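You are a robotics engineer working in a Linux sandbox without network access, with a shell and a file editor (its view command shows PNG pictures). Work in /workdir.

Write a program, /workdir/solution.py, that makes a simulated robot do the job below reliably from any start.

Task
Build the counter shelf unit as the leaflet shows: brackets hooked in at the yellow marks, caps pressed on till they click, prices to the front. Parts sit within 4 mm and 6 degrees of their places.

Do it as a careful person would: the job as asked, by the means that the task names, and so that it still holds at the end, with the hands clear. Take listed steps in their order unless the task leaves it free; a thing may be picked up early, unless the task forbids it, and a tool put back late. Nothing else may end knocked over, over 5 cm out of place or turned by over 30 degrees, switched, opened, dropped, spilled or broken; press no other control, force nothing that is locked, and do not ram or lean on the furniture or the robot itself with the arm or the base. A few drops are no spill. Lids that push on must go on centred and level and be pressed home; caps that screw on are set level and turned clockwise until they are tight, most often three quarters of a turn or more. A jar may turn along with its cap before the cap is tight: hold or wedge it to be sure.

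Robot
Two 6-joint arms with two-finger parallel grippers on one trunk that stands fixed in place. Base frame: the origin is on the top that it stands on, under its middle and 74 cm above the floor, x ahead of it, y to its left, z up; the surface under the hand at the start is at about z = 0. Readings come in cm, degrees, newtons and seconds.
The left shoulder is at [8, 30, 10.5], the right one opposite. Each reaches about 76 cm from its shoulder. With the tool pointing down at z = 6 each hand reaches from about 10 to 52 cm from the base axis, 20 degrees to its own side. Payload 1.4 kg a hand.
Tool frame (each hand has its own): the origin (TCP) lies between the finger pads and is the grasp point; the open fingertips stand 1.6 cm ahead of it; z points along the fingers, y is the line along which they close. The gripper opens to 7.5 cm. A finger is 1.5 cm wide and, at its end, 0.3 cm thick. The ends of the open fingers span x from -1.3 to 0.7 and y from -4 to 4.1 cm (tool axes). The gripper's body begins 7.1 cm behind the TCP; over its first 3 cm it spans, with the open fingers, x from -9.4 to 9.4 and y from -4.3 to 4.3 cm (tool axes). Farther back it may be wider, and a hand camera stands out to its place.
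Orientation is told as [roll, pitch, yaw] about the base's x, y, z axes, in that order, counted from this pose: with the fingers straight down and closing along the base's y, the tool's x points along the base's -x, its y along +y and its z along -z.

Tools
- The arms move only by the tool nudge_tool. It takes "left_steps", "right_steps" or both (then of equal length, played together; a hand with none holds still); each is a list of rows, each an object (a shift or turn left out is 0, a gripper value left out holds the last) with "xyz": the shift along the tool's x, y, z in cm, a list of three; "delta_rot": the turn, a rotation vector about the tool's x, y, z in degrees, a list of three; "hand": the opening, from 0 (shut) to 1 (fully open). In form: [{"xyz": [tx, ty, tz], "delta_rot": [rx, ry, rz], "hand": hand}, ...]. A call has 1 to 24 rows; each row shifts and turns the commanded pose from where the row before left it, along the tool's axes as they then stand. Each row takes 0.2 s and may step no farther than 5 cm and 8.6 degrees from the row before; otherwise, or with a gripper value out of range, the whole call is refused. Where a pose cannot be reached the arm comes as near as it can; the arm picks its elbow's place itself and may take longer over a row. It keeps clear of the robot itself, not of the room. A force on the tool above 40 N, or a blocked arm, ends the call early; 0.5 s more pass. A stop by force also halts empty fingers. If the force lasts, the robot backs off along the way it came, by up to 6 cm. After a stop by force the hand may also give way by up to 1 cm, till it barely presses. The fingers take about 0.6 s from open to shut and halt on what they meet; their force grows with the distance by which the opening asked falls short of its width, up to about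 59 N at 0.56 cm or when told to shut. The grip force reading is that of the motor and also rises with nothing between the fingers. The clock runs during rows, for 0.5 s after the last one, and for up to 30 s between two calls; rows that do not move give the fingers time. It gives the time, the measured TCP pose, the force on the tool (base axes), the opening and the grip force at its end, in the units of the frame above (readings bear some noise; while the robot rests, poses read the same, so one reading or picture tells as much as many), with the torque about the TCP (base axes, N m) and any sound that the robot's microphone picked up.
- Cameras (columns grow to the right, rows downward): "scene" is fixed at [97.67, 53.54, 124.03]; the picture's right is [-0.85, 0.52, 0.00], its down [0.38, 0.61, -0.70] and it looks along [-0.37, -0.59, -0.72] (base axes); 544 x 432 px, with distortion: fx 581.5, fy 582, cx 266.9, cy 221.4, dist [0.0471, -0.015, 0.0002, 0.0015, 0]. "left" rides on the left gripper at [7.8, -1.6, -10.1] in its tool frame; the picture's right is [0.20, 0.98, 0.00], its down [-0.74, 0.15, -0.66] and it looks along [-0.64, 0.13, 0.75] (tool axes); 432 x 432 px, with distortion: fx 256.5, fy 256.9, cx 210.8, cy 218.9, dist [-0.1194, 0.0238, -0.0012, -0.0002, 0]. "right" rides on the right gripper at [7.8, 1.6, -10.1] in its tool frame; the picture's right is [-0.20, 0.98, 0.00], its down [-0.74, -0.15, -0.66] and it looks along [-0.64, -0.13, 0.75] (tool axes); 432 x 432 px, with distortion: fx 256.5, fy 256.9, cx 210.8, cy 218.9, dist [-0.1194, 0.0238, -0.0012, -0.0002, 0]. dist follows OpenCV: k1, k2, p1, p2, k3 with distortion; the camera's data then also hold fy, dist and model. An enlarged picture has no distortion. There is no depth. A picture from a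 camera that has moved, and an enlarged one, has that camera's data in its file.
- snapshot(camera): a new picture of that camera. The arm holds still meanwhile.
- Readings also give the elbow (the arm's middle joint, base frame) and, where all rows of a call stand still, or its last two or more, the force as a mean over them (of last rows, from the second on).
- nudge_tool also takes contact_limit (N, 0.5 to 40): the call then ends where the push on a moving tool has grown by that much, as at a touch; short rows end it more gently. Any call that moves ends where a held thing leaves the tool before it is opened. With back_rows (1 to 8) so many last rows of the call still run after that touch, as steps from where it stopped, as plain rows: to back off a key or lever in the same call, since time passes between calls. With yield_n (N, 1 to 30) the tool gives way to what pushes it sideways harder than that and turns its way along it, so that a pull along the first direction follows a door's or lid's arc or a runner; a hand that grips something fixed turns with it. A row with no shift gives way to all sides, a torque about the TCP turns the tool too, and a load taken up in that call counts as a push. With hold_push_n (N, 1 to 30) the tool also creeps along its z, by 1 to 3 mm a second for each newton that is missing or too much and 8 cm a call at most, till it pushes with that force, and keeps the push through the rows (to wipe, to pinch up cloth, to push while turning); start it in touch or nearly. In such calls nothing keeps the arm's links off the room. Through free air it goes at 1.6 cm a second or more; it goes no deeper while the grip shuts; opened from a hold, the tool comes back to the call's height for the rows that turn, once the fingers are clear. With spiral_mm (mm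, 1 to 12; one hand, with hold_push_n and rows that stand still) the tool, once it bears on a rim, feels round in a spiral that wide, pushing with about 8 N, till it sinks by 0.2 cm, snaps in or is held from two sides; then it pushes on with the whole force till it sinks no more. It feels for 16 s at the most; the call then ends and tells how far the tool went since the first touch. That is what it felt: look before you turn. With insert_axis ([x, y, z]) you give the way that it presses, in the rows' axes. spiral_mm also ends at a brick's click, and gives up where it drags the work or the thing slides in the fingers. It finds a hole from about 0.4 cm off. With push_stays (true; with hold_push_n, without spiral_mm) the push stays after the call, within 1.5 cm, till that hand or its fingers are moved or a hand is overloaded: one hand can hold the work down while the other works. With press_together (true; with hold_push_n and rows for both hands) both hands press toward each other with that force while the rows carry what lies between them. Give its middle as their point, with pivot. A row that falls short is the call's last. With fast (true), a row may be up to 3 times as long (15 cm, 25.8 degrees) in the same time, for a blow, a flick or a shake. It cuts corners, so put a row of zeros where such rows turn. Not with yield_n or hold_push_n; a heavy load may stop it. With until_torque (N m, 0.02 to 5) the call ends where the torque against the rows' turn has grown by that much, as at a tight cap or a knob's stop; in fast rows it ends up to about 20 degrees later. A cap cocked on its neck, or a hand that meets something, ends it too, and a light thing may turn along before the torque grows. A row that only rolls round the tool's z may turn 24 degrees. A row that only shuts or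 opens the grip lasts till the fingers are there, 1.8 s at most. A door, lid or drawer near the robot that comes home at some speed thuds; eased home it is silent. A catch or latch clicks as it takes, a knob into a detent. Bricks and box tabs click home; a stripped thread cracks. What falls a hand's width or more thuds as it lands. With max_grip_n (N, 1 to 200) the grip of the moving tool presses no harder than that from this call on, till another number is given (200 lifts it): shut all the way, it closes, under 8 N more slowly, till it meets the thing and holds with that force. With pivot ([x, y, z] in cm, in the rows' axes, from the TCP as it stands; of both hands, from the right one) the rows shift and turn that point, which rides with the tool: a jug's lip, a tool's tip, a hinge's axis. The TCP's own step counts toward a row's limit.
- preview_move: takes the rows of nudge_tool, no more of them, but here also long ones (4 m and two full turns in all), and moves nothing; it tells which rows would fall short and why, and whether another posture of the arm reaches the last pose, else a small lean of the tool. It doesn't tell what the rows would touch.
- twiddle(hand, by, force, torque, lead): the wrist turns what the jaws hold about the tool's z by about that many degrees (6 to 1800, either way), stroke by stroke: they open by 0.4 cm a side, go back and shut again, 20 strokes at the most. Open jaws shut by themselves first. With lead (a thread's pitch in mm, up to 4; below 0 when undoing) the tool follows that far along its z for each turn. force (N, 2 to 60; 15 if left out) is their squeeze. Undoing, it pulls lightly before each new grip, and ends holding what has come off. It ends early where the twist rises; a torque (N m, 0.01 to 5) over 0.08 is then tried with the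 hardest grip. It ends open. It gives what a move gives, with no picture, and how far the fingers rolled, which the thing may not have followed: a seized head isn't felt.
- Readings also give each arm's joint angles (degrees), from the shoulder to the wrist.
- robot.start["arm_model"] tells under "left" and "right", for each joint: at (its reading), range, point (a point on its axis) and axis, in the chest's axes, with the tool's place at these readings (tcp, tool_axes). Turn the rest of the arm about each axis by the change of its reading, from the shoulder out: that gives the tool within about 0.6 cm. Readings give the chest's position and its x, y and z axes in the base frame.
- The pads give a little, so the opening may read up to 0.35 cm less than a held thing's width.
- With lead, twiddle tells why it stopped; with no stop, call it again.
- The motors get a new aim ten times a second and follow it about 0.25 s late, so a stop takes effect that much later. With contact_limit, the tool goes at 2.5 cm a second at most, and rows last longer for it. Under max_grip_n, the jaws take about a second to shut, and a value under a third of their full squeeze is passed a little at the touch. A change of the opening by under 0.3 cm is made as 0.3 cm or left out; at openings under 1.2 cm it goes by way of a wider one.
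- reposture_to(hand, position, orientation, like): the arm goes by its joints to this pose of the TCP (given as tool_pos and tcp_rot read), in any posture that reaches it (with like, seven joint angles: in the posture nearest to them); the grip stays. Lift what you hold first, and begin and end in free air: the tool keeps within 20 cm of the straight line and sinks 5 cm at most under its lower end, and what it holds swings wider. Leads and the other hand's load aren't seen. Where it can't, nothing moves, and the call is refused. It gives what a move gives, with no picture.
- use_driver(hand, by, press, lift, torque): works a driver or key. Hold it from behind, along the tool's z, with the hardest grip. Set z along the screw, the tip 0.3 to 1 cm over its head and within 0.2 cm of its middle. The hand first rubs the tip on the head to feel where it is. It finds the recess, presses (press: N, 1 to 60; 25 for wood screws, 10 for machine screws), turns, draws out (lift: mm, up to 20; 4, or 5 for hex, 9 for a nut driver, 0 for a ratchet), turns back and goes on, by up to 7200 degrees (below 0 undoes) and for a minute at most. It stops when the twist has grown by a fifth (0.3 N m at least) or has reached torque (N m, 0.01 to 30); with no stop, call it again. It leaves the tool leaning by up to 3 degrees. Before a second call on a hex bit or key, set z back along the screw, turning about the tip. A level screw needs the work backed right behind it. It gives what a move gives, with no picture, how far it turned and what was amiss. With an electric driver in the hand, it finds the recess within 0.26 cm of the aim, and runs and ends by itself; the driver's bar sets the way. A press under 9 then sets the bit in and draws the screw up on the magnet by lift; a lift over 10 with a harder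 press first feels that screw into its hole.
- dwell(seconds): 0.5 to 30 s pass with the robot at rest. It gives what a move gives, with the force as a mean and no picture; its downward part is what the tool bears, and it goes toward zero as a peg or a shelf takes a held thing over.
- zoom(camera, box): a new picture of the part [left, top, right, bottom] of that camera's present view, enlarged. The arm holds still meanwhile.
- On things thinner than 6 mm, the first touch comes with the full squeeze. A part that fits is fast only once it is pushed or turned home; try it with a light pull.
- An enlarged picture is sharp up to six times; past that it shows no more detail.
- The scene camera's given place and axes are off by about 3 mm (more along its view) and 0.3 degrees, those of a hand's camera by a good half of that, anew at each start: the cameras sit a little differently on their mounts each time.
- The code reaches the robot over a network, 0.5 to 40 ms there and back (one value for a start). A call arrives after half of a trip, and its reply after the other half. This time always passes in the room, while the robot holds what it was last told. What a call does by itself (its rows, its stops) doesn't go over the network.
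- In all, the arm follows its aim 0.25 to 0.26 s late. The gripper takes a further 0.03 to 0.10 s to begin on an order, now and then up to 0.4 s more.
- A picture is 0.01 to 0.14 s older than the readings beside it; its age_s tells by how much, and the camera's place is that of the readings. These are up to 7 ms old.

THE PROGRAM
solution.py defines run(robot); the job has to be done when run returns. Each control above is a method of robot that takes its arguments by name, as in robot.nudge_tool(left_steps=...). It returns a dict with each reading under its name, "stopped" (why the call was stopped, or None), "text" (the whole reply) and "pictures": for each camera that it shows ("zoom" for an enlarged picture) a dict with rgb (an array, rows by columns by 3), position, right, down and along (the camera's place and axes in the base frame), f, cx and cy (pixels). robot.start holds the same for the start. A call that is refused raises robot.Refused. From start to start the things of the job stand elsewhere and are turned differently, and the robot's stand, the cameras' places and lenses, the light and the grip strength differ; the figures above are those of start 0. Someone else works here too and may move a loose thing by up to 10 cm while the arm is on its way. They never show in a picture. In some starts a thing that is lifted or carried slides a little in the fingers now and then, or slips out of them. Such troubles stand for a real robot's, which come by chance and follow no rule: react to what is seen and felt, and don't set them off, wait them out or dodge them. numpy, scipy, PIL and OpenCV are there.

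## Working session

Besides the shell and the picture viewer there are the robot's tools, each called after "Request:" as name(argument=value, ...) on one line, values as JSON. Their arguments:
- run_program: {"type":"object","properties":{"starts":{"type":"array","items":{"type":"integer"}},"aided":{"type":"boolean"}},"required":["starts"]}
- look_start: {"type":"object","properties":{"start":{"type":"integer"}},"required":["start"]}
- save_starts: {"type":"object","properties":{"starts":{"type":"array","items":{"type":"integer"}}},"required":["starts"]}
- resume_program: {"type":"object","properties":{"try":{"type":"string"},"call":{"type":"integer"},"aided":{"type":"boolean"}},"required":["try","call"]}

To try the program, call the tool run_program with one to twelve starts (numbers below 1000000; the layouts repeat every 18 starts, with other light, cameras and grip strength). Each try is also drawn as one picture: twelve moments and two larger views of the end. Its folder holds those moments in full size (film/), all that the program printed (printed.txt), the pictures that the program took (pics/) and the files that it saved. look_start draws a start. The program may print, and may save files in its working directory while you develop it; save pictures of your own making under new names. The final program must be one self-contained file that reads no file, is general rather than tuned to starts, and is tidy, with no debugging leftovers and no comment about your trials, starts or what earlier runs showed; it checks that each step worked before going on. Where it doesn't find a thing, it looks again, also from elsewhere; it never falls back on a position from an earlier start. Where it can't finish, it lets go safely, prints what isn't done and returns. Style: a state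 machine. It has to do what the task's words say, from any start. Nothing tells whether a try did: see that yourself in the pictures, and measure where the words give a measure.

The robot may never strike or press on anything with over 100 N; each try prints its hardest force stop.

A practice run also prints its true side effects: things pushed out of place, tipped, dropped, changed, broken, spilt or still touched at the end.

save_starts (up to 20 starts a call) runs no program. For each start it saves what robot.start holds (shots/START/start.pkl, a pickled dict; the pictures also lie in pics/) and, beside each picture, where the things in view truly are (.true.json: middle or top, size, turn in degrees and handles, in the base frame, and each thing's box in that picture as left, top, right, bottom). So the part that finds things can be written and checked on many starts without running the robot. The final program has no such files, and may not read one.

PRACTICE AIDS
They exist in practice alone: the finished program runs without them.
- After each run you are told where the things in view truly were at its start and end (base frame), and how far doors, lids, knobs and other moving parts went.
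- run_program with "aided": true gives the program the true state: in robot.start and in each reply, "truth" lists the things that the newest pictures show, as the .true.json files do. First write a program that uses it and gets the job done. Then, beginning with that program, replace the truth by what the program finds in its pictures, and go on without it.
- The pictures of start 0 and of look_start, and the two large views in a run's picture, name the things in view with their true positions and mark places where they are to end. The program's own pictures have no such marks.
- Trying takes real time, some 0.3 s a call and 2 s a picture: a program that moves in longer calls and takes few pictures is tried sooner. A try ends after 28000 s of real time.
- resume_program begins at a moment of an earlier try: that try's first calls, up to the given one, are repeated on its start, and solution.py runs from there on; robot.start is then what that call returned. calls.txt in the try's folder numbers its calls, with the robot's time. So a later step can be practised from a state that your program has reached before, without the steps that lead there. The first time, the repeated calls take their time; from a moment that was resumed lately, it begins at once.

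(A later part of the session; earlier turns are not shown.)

View /workdir/tmp/b.png

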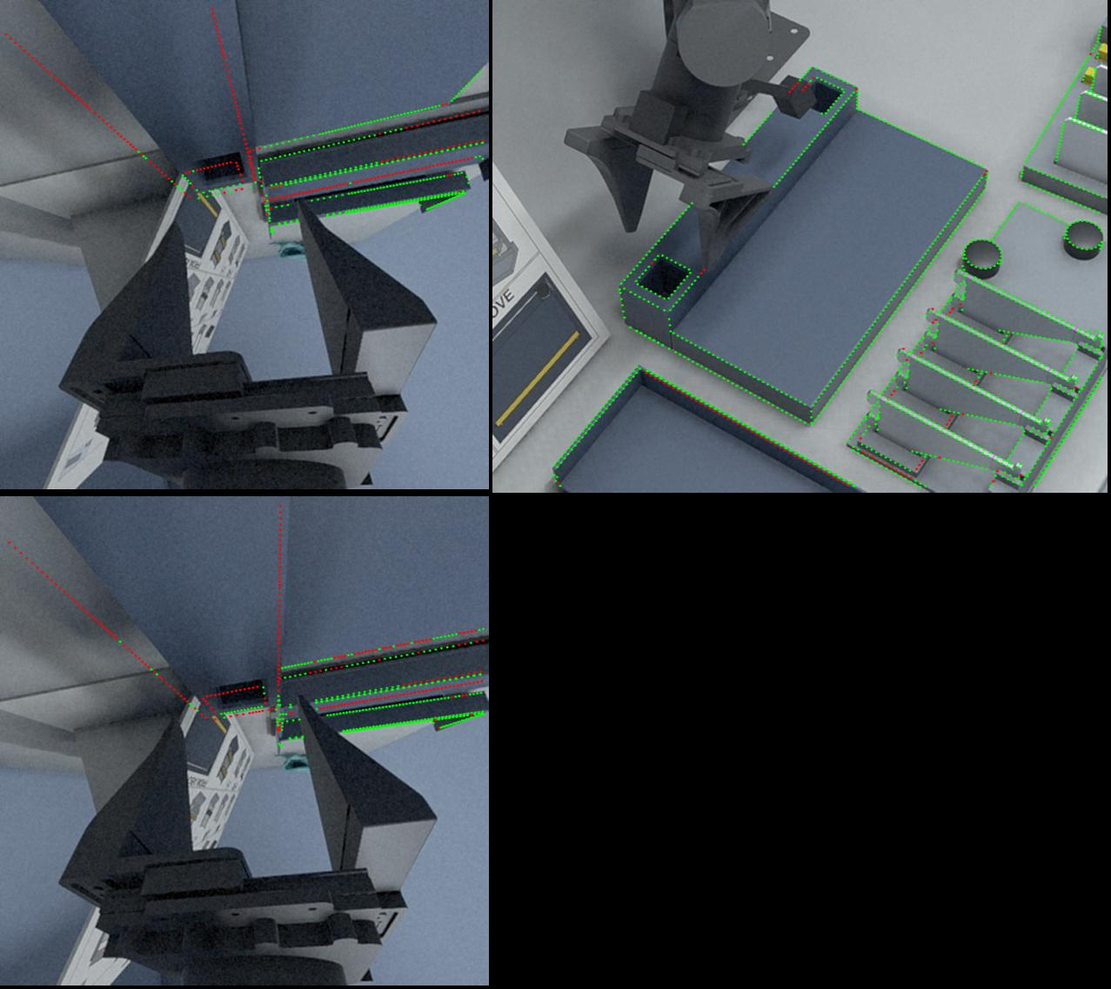

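View /workdir/tmp/a.png

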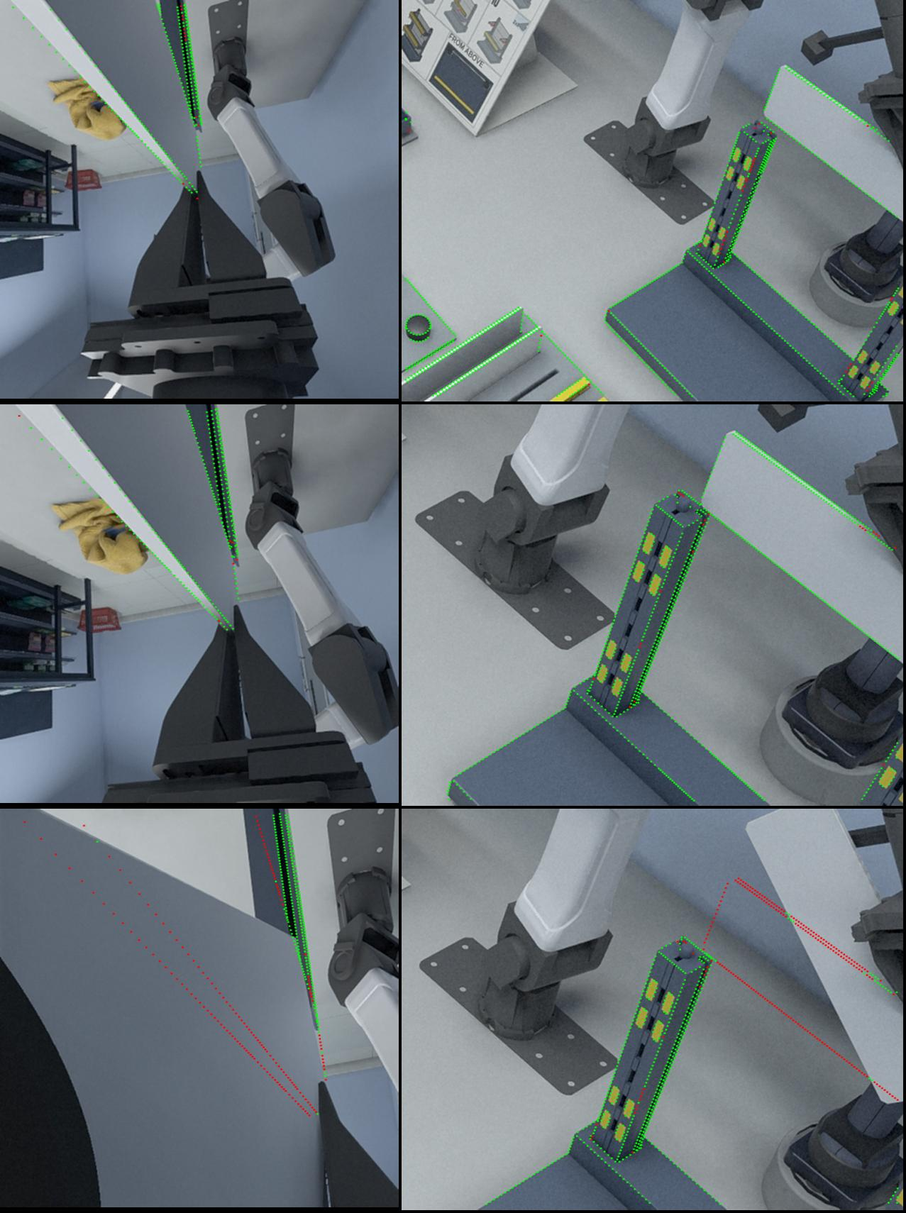

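```bash
cd /workdir && ./lg 043_start19 | sed -n '/== 1[0-9]* offer ..upright 1/,/== 1[0-9]* press/p;/== 4[0-9]* offer ..bracket 1/,/== 549/p;/== 7[0-9]* pick ..rail 1/,/== 7[0-9]* press/p' | cut -c1-110 | sed 's/  */ /g'
```

```text
== 134 offer ['upright 1'] t209
 see 137 upright 1 0.92 moved 0.87 0.23 0.06 -0.10 -0.02 -0.09
 see 140 upright 1 0.94 moved -0.22 -0.00 -0.13 -0.00 0.01 0.01
 see 144 upright 1 0.95 moved -0.08 0.05 -0.03 -0.02 -0.00 -0.01
== 144 seat ['upright 1'] t218
 adv 145 F0.0 part -0.07 -0.09 4.80 | -0.2 0.3 -0.1
 adv 146 F0.0 part -0.02 -0.25 4.67 | -0.6 0.1 -0.2
 adv 147 F1.0 part -0.17 0.38 4.16 | 1.0 0.4 -0.1
 adv 148 F0.0 part -0.20 -0.03 4.04 | -0.2 0.4 -0.1
 adv 149 F1.0 part -0.20 -0.00 3.85 | 0.1 0.4 -0.2
 adv 150 F2.0 part -0.22 0.03 3.29 | 0.2 0.4 -0.2
 adv 151 F1.0 part -0.21 0.02 2.30 | 0.3 0.4 -0.2
 adv 152 F0.0 part -0.40 -0.50 1.52 | -1.3 0.5 -0.3
 adv 153 F1.0 part -0.21 -0.26 1.56 | -0.5 0.7 -0.0
 adv 154 F2.0 part -0.31 -0.22 1.52 | -0.3 0.7 -0.0
 adv 155 F3.0 part -0.26 -0.18 1.47 | -0.3 0.7 -0.0
 adv 156 F5.0 part -0.26 -0.10 1.29 | -0.2 0.7 -0.0
seat: the upright 1 does not go in
== 156 recover ['upright 1'] t253
 gl 157 recover l err -0.09 -0.12 -0.07 | -0.24 0.34 -0.16 F [ 0. -1. -3.] 
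== 157 bring ['upright 1'] t256
 see 159 upright 1 0.88 moved 0.85 -0.31 0.44 0.07 0.22 -0.01
== 159 offer ['upright 1'] t256
 see 162 upright 1 0.93 moved 0.41 0.17 0.10 -0.06 -0.04 -0.03
 see 166 upright 1 0.94 moved -0.20 0.03 -0.03 -0.01 0.02 0.02
 see 170 upright 1 0.95 moved -0.03 0.03 -0.01 0.00 0.05 -0.03
== 170 seat ['upright 1'] t263
 adv 171 F0.0 part 0.05 0.12 4.42 | 0.1 0.1 0.1
 adv 172 F0.0 part 0.07 -0.14 4.37 | -0.6 -0.2 0.2
 adv 173 F1.0 part -0.34 0.26 3.89 | 0.8 0.4 -0.3
 adv 174 F0.0 part -0.26 0.23 3.07 | 0.8 0.6 -0.1
 adv 175 F0.0 part -0.20 0.21 1.80 | 0.4 0.4 -0.0
 adv 176 F0.0 part -0.27 0.01 0.69 | -0.2 0.6 0.1
 adv 177 F1.0 part -0.25 0.05 0.66 | -0.0 0.7 0.0
 adv 178 F2.0 part -0.39 0.06 0.63 | 0.2 0.7 0.1
 adv 179 F3.0 part -0.36 0.03 0.51 | 0.1 0.7 0.2
 adv 180 F5.0 part -0.37 0.12 0.38 | 0.2 0.8 0.2
== 180 press ['upright 1'] t290
== 489 offer ['bracket 1'] t729
 see 493 bracket 1 0.93 moved 0.57 -0.01 0.17 0.00 -0.14 -0.04
 see 498 bracket 1 0.96 moved -0.06 -0.01 -0.20 -0.00 0.04 0.01
 see 503 bracket 1 0.95 moved 0.07 0.09 0.11 -0.00 -0.01 0.01
== 503 seat ['bracket 1'] t743
 adv 504 F0.0 part 1.20 -0.11 1.40 | -0.7 -0.6 -0.1
 adv 505 F0.0 part 0.92 -0.19 1.20 | -0.3 -0.1 0.1
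 adv 506 F0.0 part 0.70 -0.21 1.17 | -0.5 -0.6 0.6
 adv 507 F1.0 part 0.68 -0.22 0.81 | -0.3 -0.2 0.6
 adv 508 F2.0 part 0.64 -0.24 0.90 | -0.3 -0.4 0.4
 adv 509 F3.0 part 0.61 -0.25 0.94 | -0.5 -0.6 0.3
 adv 510 F5.0 part 0.56 -0.29 1.19 | -0.6 -0.6 0.2
seat: the bracket 1 does not go in
== 510 recover ['bracket 1'] t761
 gl 511 recover l err -0.30 -0.16 0.32 | -0.41 -0.47 -0.27 F [-1. 0. 0.] 
== 511 bring ['bracket 1'] t763
 see 513 bracket 1 0.97 moved 0.10 0.17 -0.05 -0.01 -0.01 0.04
== 513 offer ['bracket 1'] t763
 see 516 bracket 1 0.93 moved 0.26 0.09 0.32 -0.01 -0.03 0.01
 see 520 bracket 1 0.95 moved -0.20 -0.05 -0.43 0.02 0.04 -0.01
 see 525 bracket 1 0.97 moved -0.01 0.00 0.02 -0.01 0.03 0.02
== 525 seat ['bracket 1'] t772
 adv 526 F0.0 part 1.14 0.01 1.11 | 0.1 -0.0 0.0
 adv 527 F0.0 part 0.75 -0.12 0.97 | 0.0 -0.4 0.4
 adv 528 F0.0 part 0.74 -0.24 0.80 | 0.4 -0.0 1.0
 adv 529 F1.0 part 0.71 -0.21 0.72 | 0.1 -0.2 0.7
 adv 530 F2.0 part 0.68 -0.27 0.65 | -0.2 -0.4 0.5
 adv 531 F3.0 part 0.60 -0.41 1.06 | -0.3 -0.9 0.9
 adv 532 F5.0 part 0.58 -0.38 0.80 | 0.3 -0.1 0.8
seat: the bracket 1 does not go in
== 532 recover ['bracket 1'] t790
 gl 533 recover l err -0.01 -0.33 0.08 | -0.19 -0.22 0.43 F [ 2. -1. -0.] 
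== 533 bring ['bracket 1'] t792
 see 535 bracket 1 0.96 moved -0.18 0.11 0.41 0.00 -0.04 0.03
== 535 offer ['bracket 1'] t792
 see 538 bracket 1 0.93 moved 0.25 0.09 0.21 -0.01 -0.02 0.02
 see 546 bracket 1 0.96 moved -0.09 -0.08 -0.27 0.01 0.03 0.00
 see 549 bracket 1 0.97 moved -0.07 0.08 -0.14 0.02 0.03 0.01
== 549 seat ['bracket 1'] t803
== 727 pick ['rail 1'] t1053
 reach left rail 1 [ 0. 0. -0.2 0. 270. 40. ] [-50. 57. 44. 53. -31. -46.]
 see 733 rail 1 0.98 moved -0.04 -0.22 -0.00 -0.03 -0.08 -0.00
 ! 734 None ['the left upper arm leant on something, up to 8 N']
 ! 735 None ['the left upper arm leant on something, up to 4 N']
 ! 738 None ['the left upper arm leant on something, up to 4 N']
 see 739 rail 1 0.97 moved -0.02 -0.03 -0.04 -0.01 -0.02 0.01
 gl 740 reach l err -0.14 -0.04 0.27 | 0.20 -0.02 -0.17 F [-2. 1. -1.] 
 grip 741 left 0.84 54.8
 ! 742 None ['the left upper arm leant on something, up to 7 N']
 gl 742 pick l err -0.06 -0.09 0.27 | 0.22 0.11 -0.27 F [-2. 1. 0.] 
== 742 bring ['rail 1'] t1078
 see 744 rail 1 0.97 moved -0.11 -1.01 0.33 -0.02 0.03 -0.29
== 744 offer ['rail 1'] t1078
 ! 745 None ['the left forearm leant on something, up to 8 N']
 ! 746 None ['the left forearm leant on something, up to 7 N']
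 see 748 rail 1 0.97 moved 0.64 0.28 -0.18 -0.02 -0.32 -0.11
 see 755 rail 1 0.98 moved 0.07 0.04 0.00 -0.00 0.02 0.00
 see 760 rail 1 0.97 moved -0.02 0.06 -0.01 0.01 0.01 -0.01
== 760 seat ['rail 1'] t1098
 adv 761 F0.0 part -0.18 0.04 1.85 | -0.4 -0.1 -0.2
 adv 762 F0.0 part 0.03 0.08 1.41 | -0.2 0.0 0.0
 adv 763 F0.0 part -0.15 0.04 0.87 | -0.0 0.3 -0.2
 adv 764 F0.0 part 0.02 0.04 0.25 | -0.1 0.3 -0.1
 adv 765 F0.0 part 0.01 0.03 0.21 | -0.1 0.3 -0.1
 adv 766 F1.0 part -0.08 0.07 0.07 | 0.1 0.3 0.0
== 766 press ['rail 1'] t1109
```

```bash
cd /workdir && ./lg 043_start19 | grep -E 'reach.*bracket'; ./v 043_start19 503 744 988
```

```text
  reach right bracket 1 [ 4.   0.  -0.8  0.   0.  10. ] [-8. 36. 71. 63. -1. -6.]
  reach left bracket 1 [ 10.7    0.    -0.47  90.   180.   150.  ] [-40.  33.  81.   1.  57. -38.]
  reach right bracket 2 [ 2.5  0.  -0.8  0.   0.  60. ] [-20.   2. 138. -18. -14.  -9.]
  reach left bracket 2 [ 10.    0.   -0.8   0.    0.  -10. ] [ -3.   1. 110.  37.  19. -86.]
  reach right bracket 3 [ 6.5  0.  -2.   0.   0.  30. ] [-21.  28.  89.  35.  -9. -16.]
  reach right bracket 4 [ 4.   0.  -0.8  0.   0.  30. ] [-27.  25.  91.  36. -12. -21.]
  reach left bracket 4 [  10.7     0.     -0.47   90.    180.   -150.  ] [-21.  26.  93.  16.  48. -50.]
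```

View /workdir/tmp/a.png

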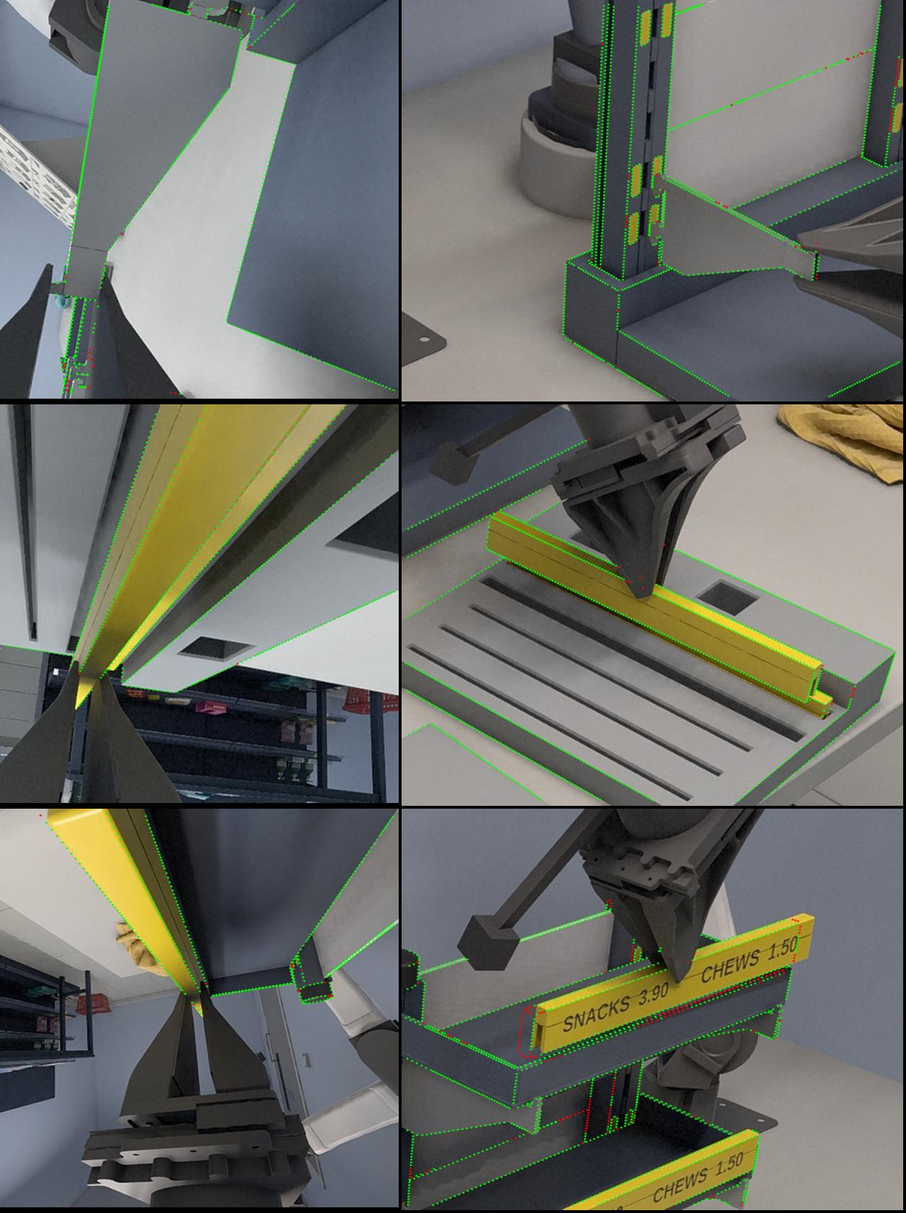

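```bash
cd /workdir && wc -l src/*.py && cat src/00_head.py src/10_arm.py src/20_shape.py src/25_parts.py
```

```text
   84 src/00_head.py
  106 src/10_arm.py
   85 src/20_shape.py
   77 src/25_parts.py
  113 src/30_world.py
  134 src/40_vision.py
   88 src/45_search.py
  122 src/50_plan.py
  174 src/60_motion.py
  100 src/70_grasp.py
   57 src/72_pass.py
   50 src/75_site.py
  127 src/78_eyes.py
  116 src/80_hands.py
  287 src/85_job.py
 1720 total
"""Builds the counter shelf unit: uprights, back panels, caps, then brackets, shelf and price rail twice."""
import collections
import contextlib
import copy
import itertools

import cv2
import numpy as np
from scipy.ndimage import grey_erosion
from scipy.spatial import ConvexHull
from scipy.spatial.distance import cdist
from scipy.spatial.transform import Rotation

RNG = np.random.default_rng(1)


# ---------------------------------------------------------------- geometry (cm, degrees, 4 x 4 poses)

def at(x=0.0, y=0.0, z=0.0):
    T = np.eye(4)
    T[:3, 3] = x, y, z
    return T


def turn(axis, degrees):
    """Turn about axis 0, 1 or 2; an array of angles gives an array of poses."""
    a = np.radians(degrees)
    i, j = (axis + 1) % 3, (axis + 2) % 3
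    T = np.zeros(np.shape(a) + (4, 4))
    T[..., 3, 3] = T[..., axis, axis] = 1
    T[..., i, i] = T[..., j, j] = np.cos(a)
    T[..., j, i], T[..., i, j] = np.sin(a), -np.sin(a)
    return T


def screw(step):
    """The pose of a six-vector: rotation vector, then shift."""
    T = at(*step[3:])
    T[:3, :3] = cv2.Rodrigues(np.radians(np.array(step[:3], float)))[0]
    return T


def unscrew(T):
    return np.r_[Rotation.from_matrix(T[:3, :3]).as_rotvec(degrees=True), T[:3, 3]]


def inv(T):
    return np.linalg.inv(T)


def carry(T, points):
    """Points given in the pose T, seen from outside."""
    return np.asarray(points, float) @ T[:3, :3].T + T[:3, 3]


def norm(v):
    return np.sqrt(np.sum(np.square(v), axis=-1))


def unit(v):
    return v / np.maximum(norm(v), 1e-9)[..., None]


def yaw_of(T):
    return np.degrees(np.arctan2(T[1, 0], T[0, 0]))


def flat(T, z=0.0):
    return at(T[0, 3], T[1, 3], z) @ turn(2, yaw_of(T))


def between(A, B, share):
    return A @ screw(share * unscrew(inv(A) @ B))


def axes_pose(position, x, y, z):
    u, _, v = np.linalg.svd(np.array([x, y, z], float).T)
    T = at(*position)
    T[:3, :3] = u @ v
    return T


DOWN = turn(1, 180)
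UP = np.array([0, 0, 1.0])


# ---------------------------------------------------------------- the arms

SIDE = {'right': -1, 'left': 1}
OTHER = {'right': 'left', 'left': 'right'}
AXES = (2, 1, 1, 1, 0, 2)
LINKS = (at(), at(2), at(z=26.4), at(-6, 0, 24.5), at(z=7.4), at())
TCP = at(4.4, 0, 16.63)
LOW = np.array([-148, -88, 22, -88, -88, -118.0])
HIGH = np.array([148, 118, 175, 88, 88, 118.0])
MASSES = ((1, 1.3, (0, 0, 13)), (2, 0.95, (-5, 0, 12)), (3, 0.46, (-5, 0, 6)), (4, 0.37, (0, 0, 0)), (5, 0.7, (0, 0, 7)))
HAND_CAMERA = {hand: axes_pose((7.77, -1.61 * s, -10.1), (0.2029 * s, 0.9792, 0), (-0.7385, 0.153 * s, -0.6567),
                               (-0.643, 0.1332 * s, 0.7542)) for hand, s in SIDE.items()}


def mount(hand):
    return at(6, 30 * SIDE[hand], 10.5)


def link_poses(q, hand):
    """Poses of the six links and of the tool, for one posture or an array of them."""
    poses, T = [], mount(hand)
    for i in range(6):
        T = T @ LINKS[i] @ turn(AXES[i], q[..., i])
        poses.append(T)
    return poses + [T @ TCP]


def tool_pose(q, hand):
    return link_poses(q, hand)[6]


def posture(T, hand):
    """Joint angles for tool poses. What is too far away gets an elbow angle beyond its limit."""
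    wrist = (T @ inv(TCP))[..., :3, 3] - mount(hand)[:3, 3]
    swing = np.degrees(np.arctan2(wrist[..., 1], wrist[..., 0]))
    R = turn(2, -swing) @ T
    pitch = (np.arctan2(R[..., 0, 2], R[..., 2, 2]) + np.pi / 4) % (2 * np.pi) - np.pi / 4
    out = norm(wrist[..., :2]) - 2 - 7.4 * np.sin(pitch)
    up = wrist[..., 2] - 7.4 * np.cos(pitch)
    upper, fore = 26.4, np.hypot(6, 24.5)
    bend = np.arccos(np.clip((out ** 2 + up ** 2 - upper ** 2 - fore ** 2) / (2 * upper * fore), -1, 1))
    shoulder = np.arctan2(out, up) - np.arctan2(fore * np.sin(bend), upper + fore * np.cos(bend))
    elbow = bend + np.arctan2(6, 24.5)
    return np.degrees(np.stack([np.radians(swing), shoulder, elbow, pitch - shoulder - elbow,
                                np.arcsin(np.clip(-R[..., 1, 2], -1, 1)), np.arctan2(R[..., 1, 0], R[..., 1, 1])], -1))


def joint_margin(q):
    """Degrees left to the nearest joint limit; a wrist close to the first joint's axis counts as one."""
    a, b, c = np.moveaxis(np.radians(np.cumsum(q[..., 1:4], -1)), -1, 0)
    out = 2 + 26.4 * np.sin(a) + 24.5 * np.sin(b) - 6 * np.cos(b) + 7.4 * np.sin(c)
    return np.minimum(np.minimum(q - LOW, HIGH - q).min(-1), 3 * (out - 2.5))


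def joint_twists(poses):
    """How the tool moves for a degree of each joint: turn (radians) and shift about the origin, 6 x 6."""
    axes = np.array([poses[i][:3, AXES[i]] for i in range(6)])
    points = np.array([poses[i][:3, 3] for i in range(6)])
    return np.radians(np.c_[axes, np.cross(points, axes)].T)


def weight_torques(poses):
    """Torque of the arm's own weight about each joint, N m."""
    torques = np.zeros(6)
    for link, mass, centre in MASSES:
        x = carry(poses[link], centre)
        for i in range(link + 1):
            lever, axis = x - poses[i][:3, 3], poses[i][:3, AXES[i]]
            torques[i] += 0.0981 * mass * (lever[0] * axis[1] - lever[1] * axis[0])
    return torques


def beads(a, b, radius, count):
    return np.c_[np.linspace(a, b, count), np.full(count, radius)]


FINGER = np.r_[[(0.3, 0.15, 1.3, 0.35), (-0.25, 0.15, 1.3, 0.35), (0.3, 0.3, 0.5, 0.42), (-0.75, 0.3, 0.5, 0.42)],
               beads((0.2, 0.45, -0.5), (-1.4, 0.45, -0.5), 0.55, 3), beads((0, 0.7, -1.8), (-2.2, 0.7, -1.8), 0.75, 3),
               beads((-0.2, 1.1, -3.6), (-3.7, 1.1, -3.6), 1.05, 3), beads((-0.4, 1.5, -5.6), (-8.4, 1.5, -6.3), 1.25, 5)]


def arm_balls(hand, opening):
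    """Balls (centre, radius) that fill each link, and the gripper at this opening; the fingers' come last."""
    side = -SIDE[hand]
    gripper = [beads((-1, 0.3 * side, -11.7), (6.3, 1.3 * side, -11.2), 0.8, 7), [(8.4, 1.7 * side, -10.9, 1.55), (-8.6, 0, -9.6, 1.6)]]
    gripper += [beads((x, -3.4, -7.6), (x, 3.4, -7.6), 1.35, 4) for x in (-8.4, -5.7, -3, -0.4)]
    gripper += [(FINGER + (0, opening / 2, 0, 0)) * (1, s, 1, 1) for s in (-1, 1)]
    return {1: np.r_[[(0, 0, 0, 4.6)], beads((0, 0, 5), (0, 0, 21), 3.2, 7), beads((0, -1, 26.4), (0, 1, 26.4), 3.8, 2)],
            2: np.r_[beads((-3.5, 0, 0.5), (-6.5, 0, 1.5), 3.7, 2), beads((-6, 0, 5), (-6, 0, 20), 3.0, 7),
                     beads((-6, -1, 24.5), (-6, 1, 24.5), 3.4, 2)],
            3: np.r_[[(0, 0, 2.5, 3.3), (-3.5, 0, 3.5, 2.5)], beads((-4.5, 0, 7.4), (-7.2, 0, 7.4), 3.3, 2)],
            4: beads((0, 0, -0.5), (0, 0, 6), 3.1, 4),
            6: np.concatenate(gripper)}


def hand_balls(hand, opening):
    """Balls that fill the wrist and the gripper, in the tool's axes."""
    return np.r_[beads((-4.4, 0, -10), (-4.4, 0, -17), 3.1, 4), arm_balls(hand, opening)[6]]


def place_balls(balls, poses):
    """Centres and radii of the balls of all links, for one posture or an array of them."""
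    centres = [b[:, :3] @ np.swapaxes(poses[k][..., :3, :3], -1, -2) + poses[k][..., None, :3, 3] for k, b in balls.items()]
    return np.concatenate(centres, -2), np.concatenate([b[:, 3] for b in balls.values()])


# ---------------------------------------------------------------- shapes of things

def box(x, y, z):
    return np.array(list(itertools.product(x, y, z)), float)


def prism(outline, axis, span):
    """A convex outline drawn out along an axis."""
    return np.concatenate([np.insert(np.array(outline, float), axis, v, axis=1) for v in span])


def ring(radius, z, count=24):
    a = np.arange(count) * 2 * np.pi / count
    return np.c_[radius * np.cos(a), radius * np.sin(a), np.full(count, z)]


class Shape:
    """A union of convex solids, with points along its outer edges and round its painted marks."""
    STEP = 0.1

    def __init__(self, solids, marks=(), blocks=None):
        self.corners = np.concatenate(solids)
        self.low, self.high = self.corners.min(0), self.corners.max(0)
        self.middle = (self.low + self.high) / 2
        self.bounds = box(*zip(self.low, self.high))
        self.blocks = [(s.min(0), s.max(0)) for s in blocks or solids]
        self.extent = box(*zip(np.min(self.blocks, (0, 1)), np.max(self.blocks, (0, 1))))
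        self.planes = [np.unique(ConvexHull(s).equations.round(5), axis=0) for s in solids]
        edges = [edge for s, planes in zip(solids, self.planes) for edge in self.edges_of(s, planes)]
        edges += [(a, b, face, face) for outline, face in marks for a, b in zip(outline, np.roll(outline, 1, 0))]
        rows = []
        for number, (a, b, first, second) in enumerate(edges):
            count = max(int(norm(b - a) / self.STEP), 1)
            k = np.arange(count)
            rows.append(np.c_[a + np.outer((k + 0.5) / count, b - a), np.tile(np.r_[unit(b - a), first, second, number], (count, 1)),
                              k - count // 2, (np.minimum(k, count - 1 - k) + 0.5) * norm(b - a) / count])
        rows = np.concatenate(rows)
        points, first, second = rows[:, :3], rows[:, 6:9], rows[:, 9:12]
        blunt = (first * second).sum(1)[:, None]
        buried = np.zeros(len(rows), bool)
        for face, other in ((first, second), (second, first)):
            buried |= self.contains(points + 0.03 * unit(other - blunt * face) - 0.002 * face)
        rows = rows[~buried | (blunt[:, 0] > 0.9999)]
        self.points, self.tangents, self.faces = rows[:, :3], rows[:, 3:6], rows[:, 6:12].reshape(-1, 2, 3)
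        self.edge, self.rank, self.inset = rows[:, 12].astype(int), rows[:, 13].astype(int), rows[:, 14]
        blunt = (self.faces[:, 0] * self.faces[:, 1]).sum(1)
        self.rounded = (blunt > 0.85) & (blunt < 0.9999)
        self.outward = unit(self.faces.sum(1))

    @staticmethod
    def edges_of(corners, planes):
        on = np.abs(corners @ planes[:, :3].T + planes[:, 3]) < 1e-3
        for i, j in zip(*np.nonzero(np.triu(on.astype(int) @ on.T, 1) == 2)):
            yield (corners[i], corners[j], *planes[on[i] & on[j], :3])

    def contains(self, points):
        return np.any([(points @ p[:, :3].T + p[:, 3]).max(1) < 1e-4 for p in self.planes], axis=0)

    def distance(self, points):
        """How far points lie outside the shape's blocks."""
        outs = [np.maximum(low - points, points - high) for low, high in self.blocks]
        return np.min([norm(out.clip(0)) + out.max(-1).clip(None, 0) for out in outs], axis=0)

    def hides(self, eye, points):
        """Which of the points this shape hides from the eye (all in the shape's own axes)."""
        rays = points - eye + 1e-9
        a, b = (self.low - eye) / rays, (self.high - eye) / rays
        near = np.flatnonzero(np.minimum(a, b).max(1).clip(0) < np.maximum(a, b).min(1).clip(None, 1))
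        hidden = np.zeros(len(points), bool)
        for planes in self.planes:
            if not len(near):
                break
            slope = rays[near] @ planes[:, :3].T + 1e-12
            t = -(planes[:, :3] @ eye + planes[:, 3]) / slope
            hit = np.where(slope < 0, t, 0).max(1) < np.where(slope > 0, t, 1).min(1)
            hidden[near[hit]] = True
            near = near[~hit]
        return hidden

    def facing(self, eye):
        """Edge points on the eye's side; of rounded surfaces, only those on the outline."""
        front = np.einsum('nkc,nc->nk', self.faces, eye - self.points) > 0
        return np.where(self.rounded, front[:, 0] != front[:, 1], front.any(1))


def mirrored(outline):
    return [(s * a, b) for s in (-1, 1) for a, b in outline]


def base_shape():
    y, z, socket = (-13.46, 13.46), (0, 5.06), (-7.68, -4.72)
    ridge = [box((-8.48, socket[0]), y, z), box((socket[1], -4), y, z), box(socket, y, (0, 4.8))]
    ridge += [box(socket, span, z) for span in ((y[0], -12.59), (-9.41, 9.41), (12.59, y[1]))]
    plate = box((-4, 8.48), y, (0, 2.53))
    return Shape([plate] + ridge, blocks=[plate, box((-8.5, -4), y, z)])


def upright_shape():
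    y, z = (-1.4, 1.4), (0, 26)
    spigot = np.r_[ring(0.445, 26), ring(0.445, 26.75), ring(0.3, 26.9)]
    marks = [(np.array([(1.3, s * a, h + b) for a, b in ((0.47, 0), (1.12, 0), (1.12, 1.88), (0.47, 1.88))]), np.eye(3)[0])
             for s in (-1, 1) for h in (6.56, 9.56, 18.56, 21.56)]
    return Shape([box((-0.56, 1.3), y, z), box((-1.3, -0.96), y, z), box((-0.96, -0.56), (-0.7, 0.7), z), spigot], marks,
                 [box((-1.3, 1.3), y, z), spigot])


def bracket_shape():
    y = (-0.15, 0.15)
    solids = [prism([(0, 0), (9, 0), (9, -1.54), (1.9, -5.2), (0, -5.2)], 1, y),
              box((9, 11.06), y, (-1.54, 0)), box((10.58, 11.06), y, (0, 0.6))]
    for z in (0, -3):
        head = [(-0.39, 0), (-0.88, 0), (-1.03, -0.15), (-1.03, -1.17), (-0.85, -1.36), (-0.53, -1.36), (-0.39, -1.05)]
        solids += [box((-0.39, 0), y, (z - 0.66, z)), prism(np.add(head, (0, z)), 1, y)]
    return Shape(solids, blocks=[box((-1, 4), y, (-5.2, 0)), box((4, 7), y, (-3.8, 0)), box((7, 11), y, (-2, 0)), solids[2]])


def shelf_shape():
    plate = box((-5.1, 5.1), (-12.4, 12.4), (0, 0.24))
    lip = prism([(4.85, 0.24), (5.1, 0.24), (5.1, 2.3), (5.0, 2.45), (4.95, 2.45), (4.85, 2.3)], 1, (-12.15, 12.15))
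    return Shape([plate, lip] + [box((-5.1, 5.1), (s * 12.15, s * 12.4), (0.24, 2.44)) for s in (-1, 1)])


def tray_shape():
    solids = [box((-1.6, 11.56), (-13.24, 13.75), (0, 0.49)), box((9.57, 11.37), (-13.04, 2.95), (0.49, 4.2)),
              box((-0.8, 3.9), (-13.04, 2.95), (0.49, 1.1))]
    cheeks = [box((9.57, 11.37), 1.16 - 4.2 * k + s * np.array((0.24, 0.6)), (4.2, 5)) for k in range(4) for s in (-1, 1)]
    return Shape(solids + cheeks, blocks=solids)


# Each part has its front towards x. The rack holds uprights, panels and rails, the tray brackets.
SHAPES = {
    'base': base_shape(),
    'upright': upright_shape(),
    'panel': Shape([prism(mirrored([(9.9, 0), (10.2, 0.3), (10.2, 6.7), (9.9, 7)]), 0, (-0.15, 0.15))]),
    'cap': Shape([np.r_[ring(1.47, 0), ring(1.47, 1.43)]]),
    'bracket': bracket_shape(),
    'shelf': shelf_shape(),
    'rail': Shape([box((-0.46, 0.46), (-11.79, 11.79), (-2.6, 0))]),
    'rack': Shape([box((-12.5, 12.5), (-10.53, 5.66), (0, 2)), box((-12.5, 12.5), (5.66, 10.68), (0, 4))]),
    'tray': tray_shape(),
    'leaflet': Shape([prism([(0, 0), (-16, 26), (-16.5, 25.7), (-0.7, 0)], 1, (-21.5, 21.5))],
                     blocks=[box((-20, 0.5 - 2 * k), (-22, 22), (0, 3.3 * k + 3.3)) for k in range(8)]),
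    'pole': Shape([box((-30, x), (-y, y), (0, z)) for x, y, z in ((5.5, 5.5, 5), (3.5, 4, 12), (1, 3, 18), (-1, 3, 90))]),
    'mount': Shape([box((-3.8, 3.8), (-10, 10), (0, 0.5))], blocks=[box((-3.8, 3.8), (-11, 11), (0, 6.5))]),
    'clutter': Shape([box((-15, 15), (0, 30), (0, 11))]),
    'wall': Shape([box((-25, -19), (-150, 150), (0, 100)), box((-19, 13), (-150, 150), (74, 100))]),
}
WEIGHTS = {'upright': 2.0, 'panel': 0.5, 'cap': 0.1, 'bracket': 0.4, 'shelf': 1.0, 'rail': 0.3}  # newtons
HOMES = {'upright 1': ('rack', at(2, 8.28, 0.4)), 'upright 2': ('rack', at(-8, 8.28, 0.4)),
         **{f'panel {k + 1}': ('rack', at(0, -2.24 - 3.3 * k, 0.4) @ turn(2, 90)) for k in range(3)},
         **{f'rail {k + 1}': ('rack', at(0, 1.08 + 3.2 * k, 2.98) @ turn(2, 90)) for k in range(2)},
         **{f'bracket {k + 1}': ('tray', at(0, 1.16 - 4.2 * k, 5.8)) for k in range(4)}}


def kind_of(name):
    return name.split()[0]


def shape_of(name):
    return SHAPES[kind_of(name)]
```

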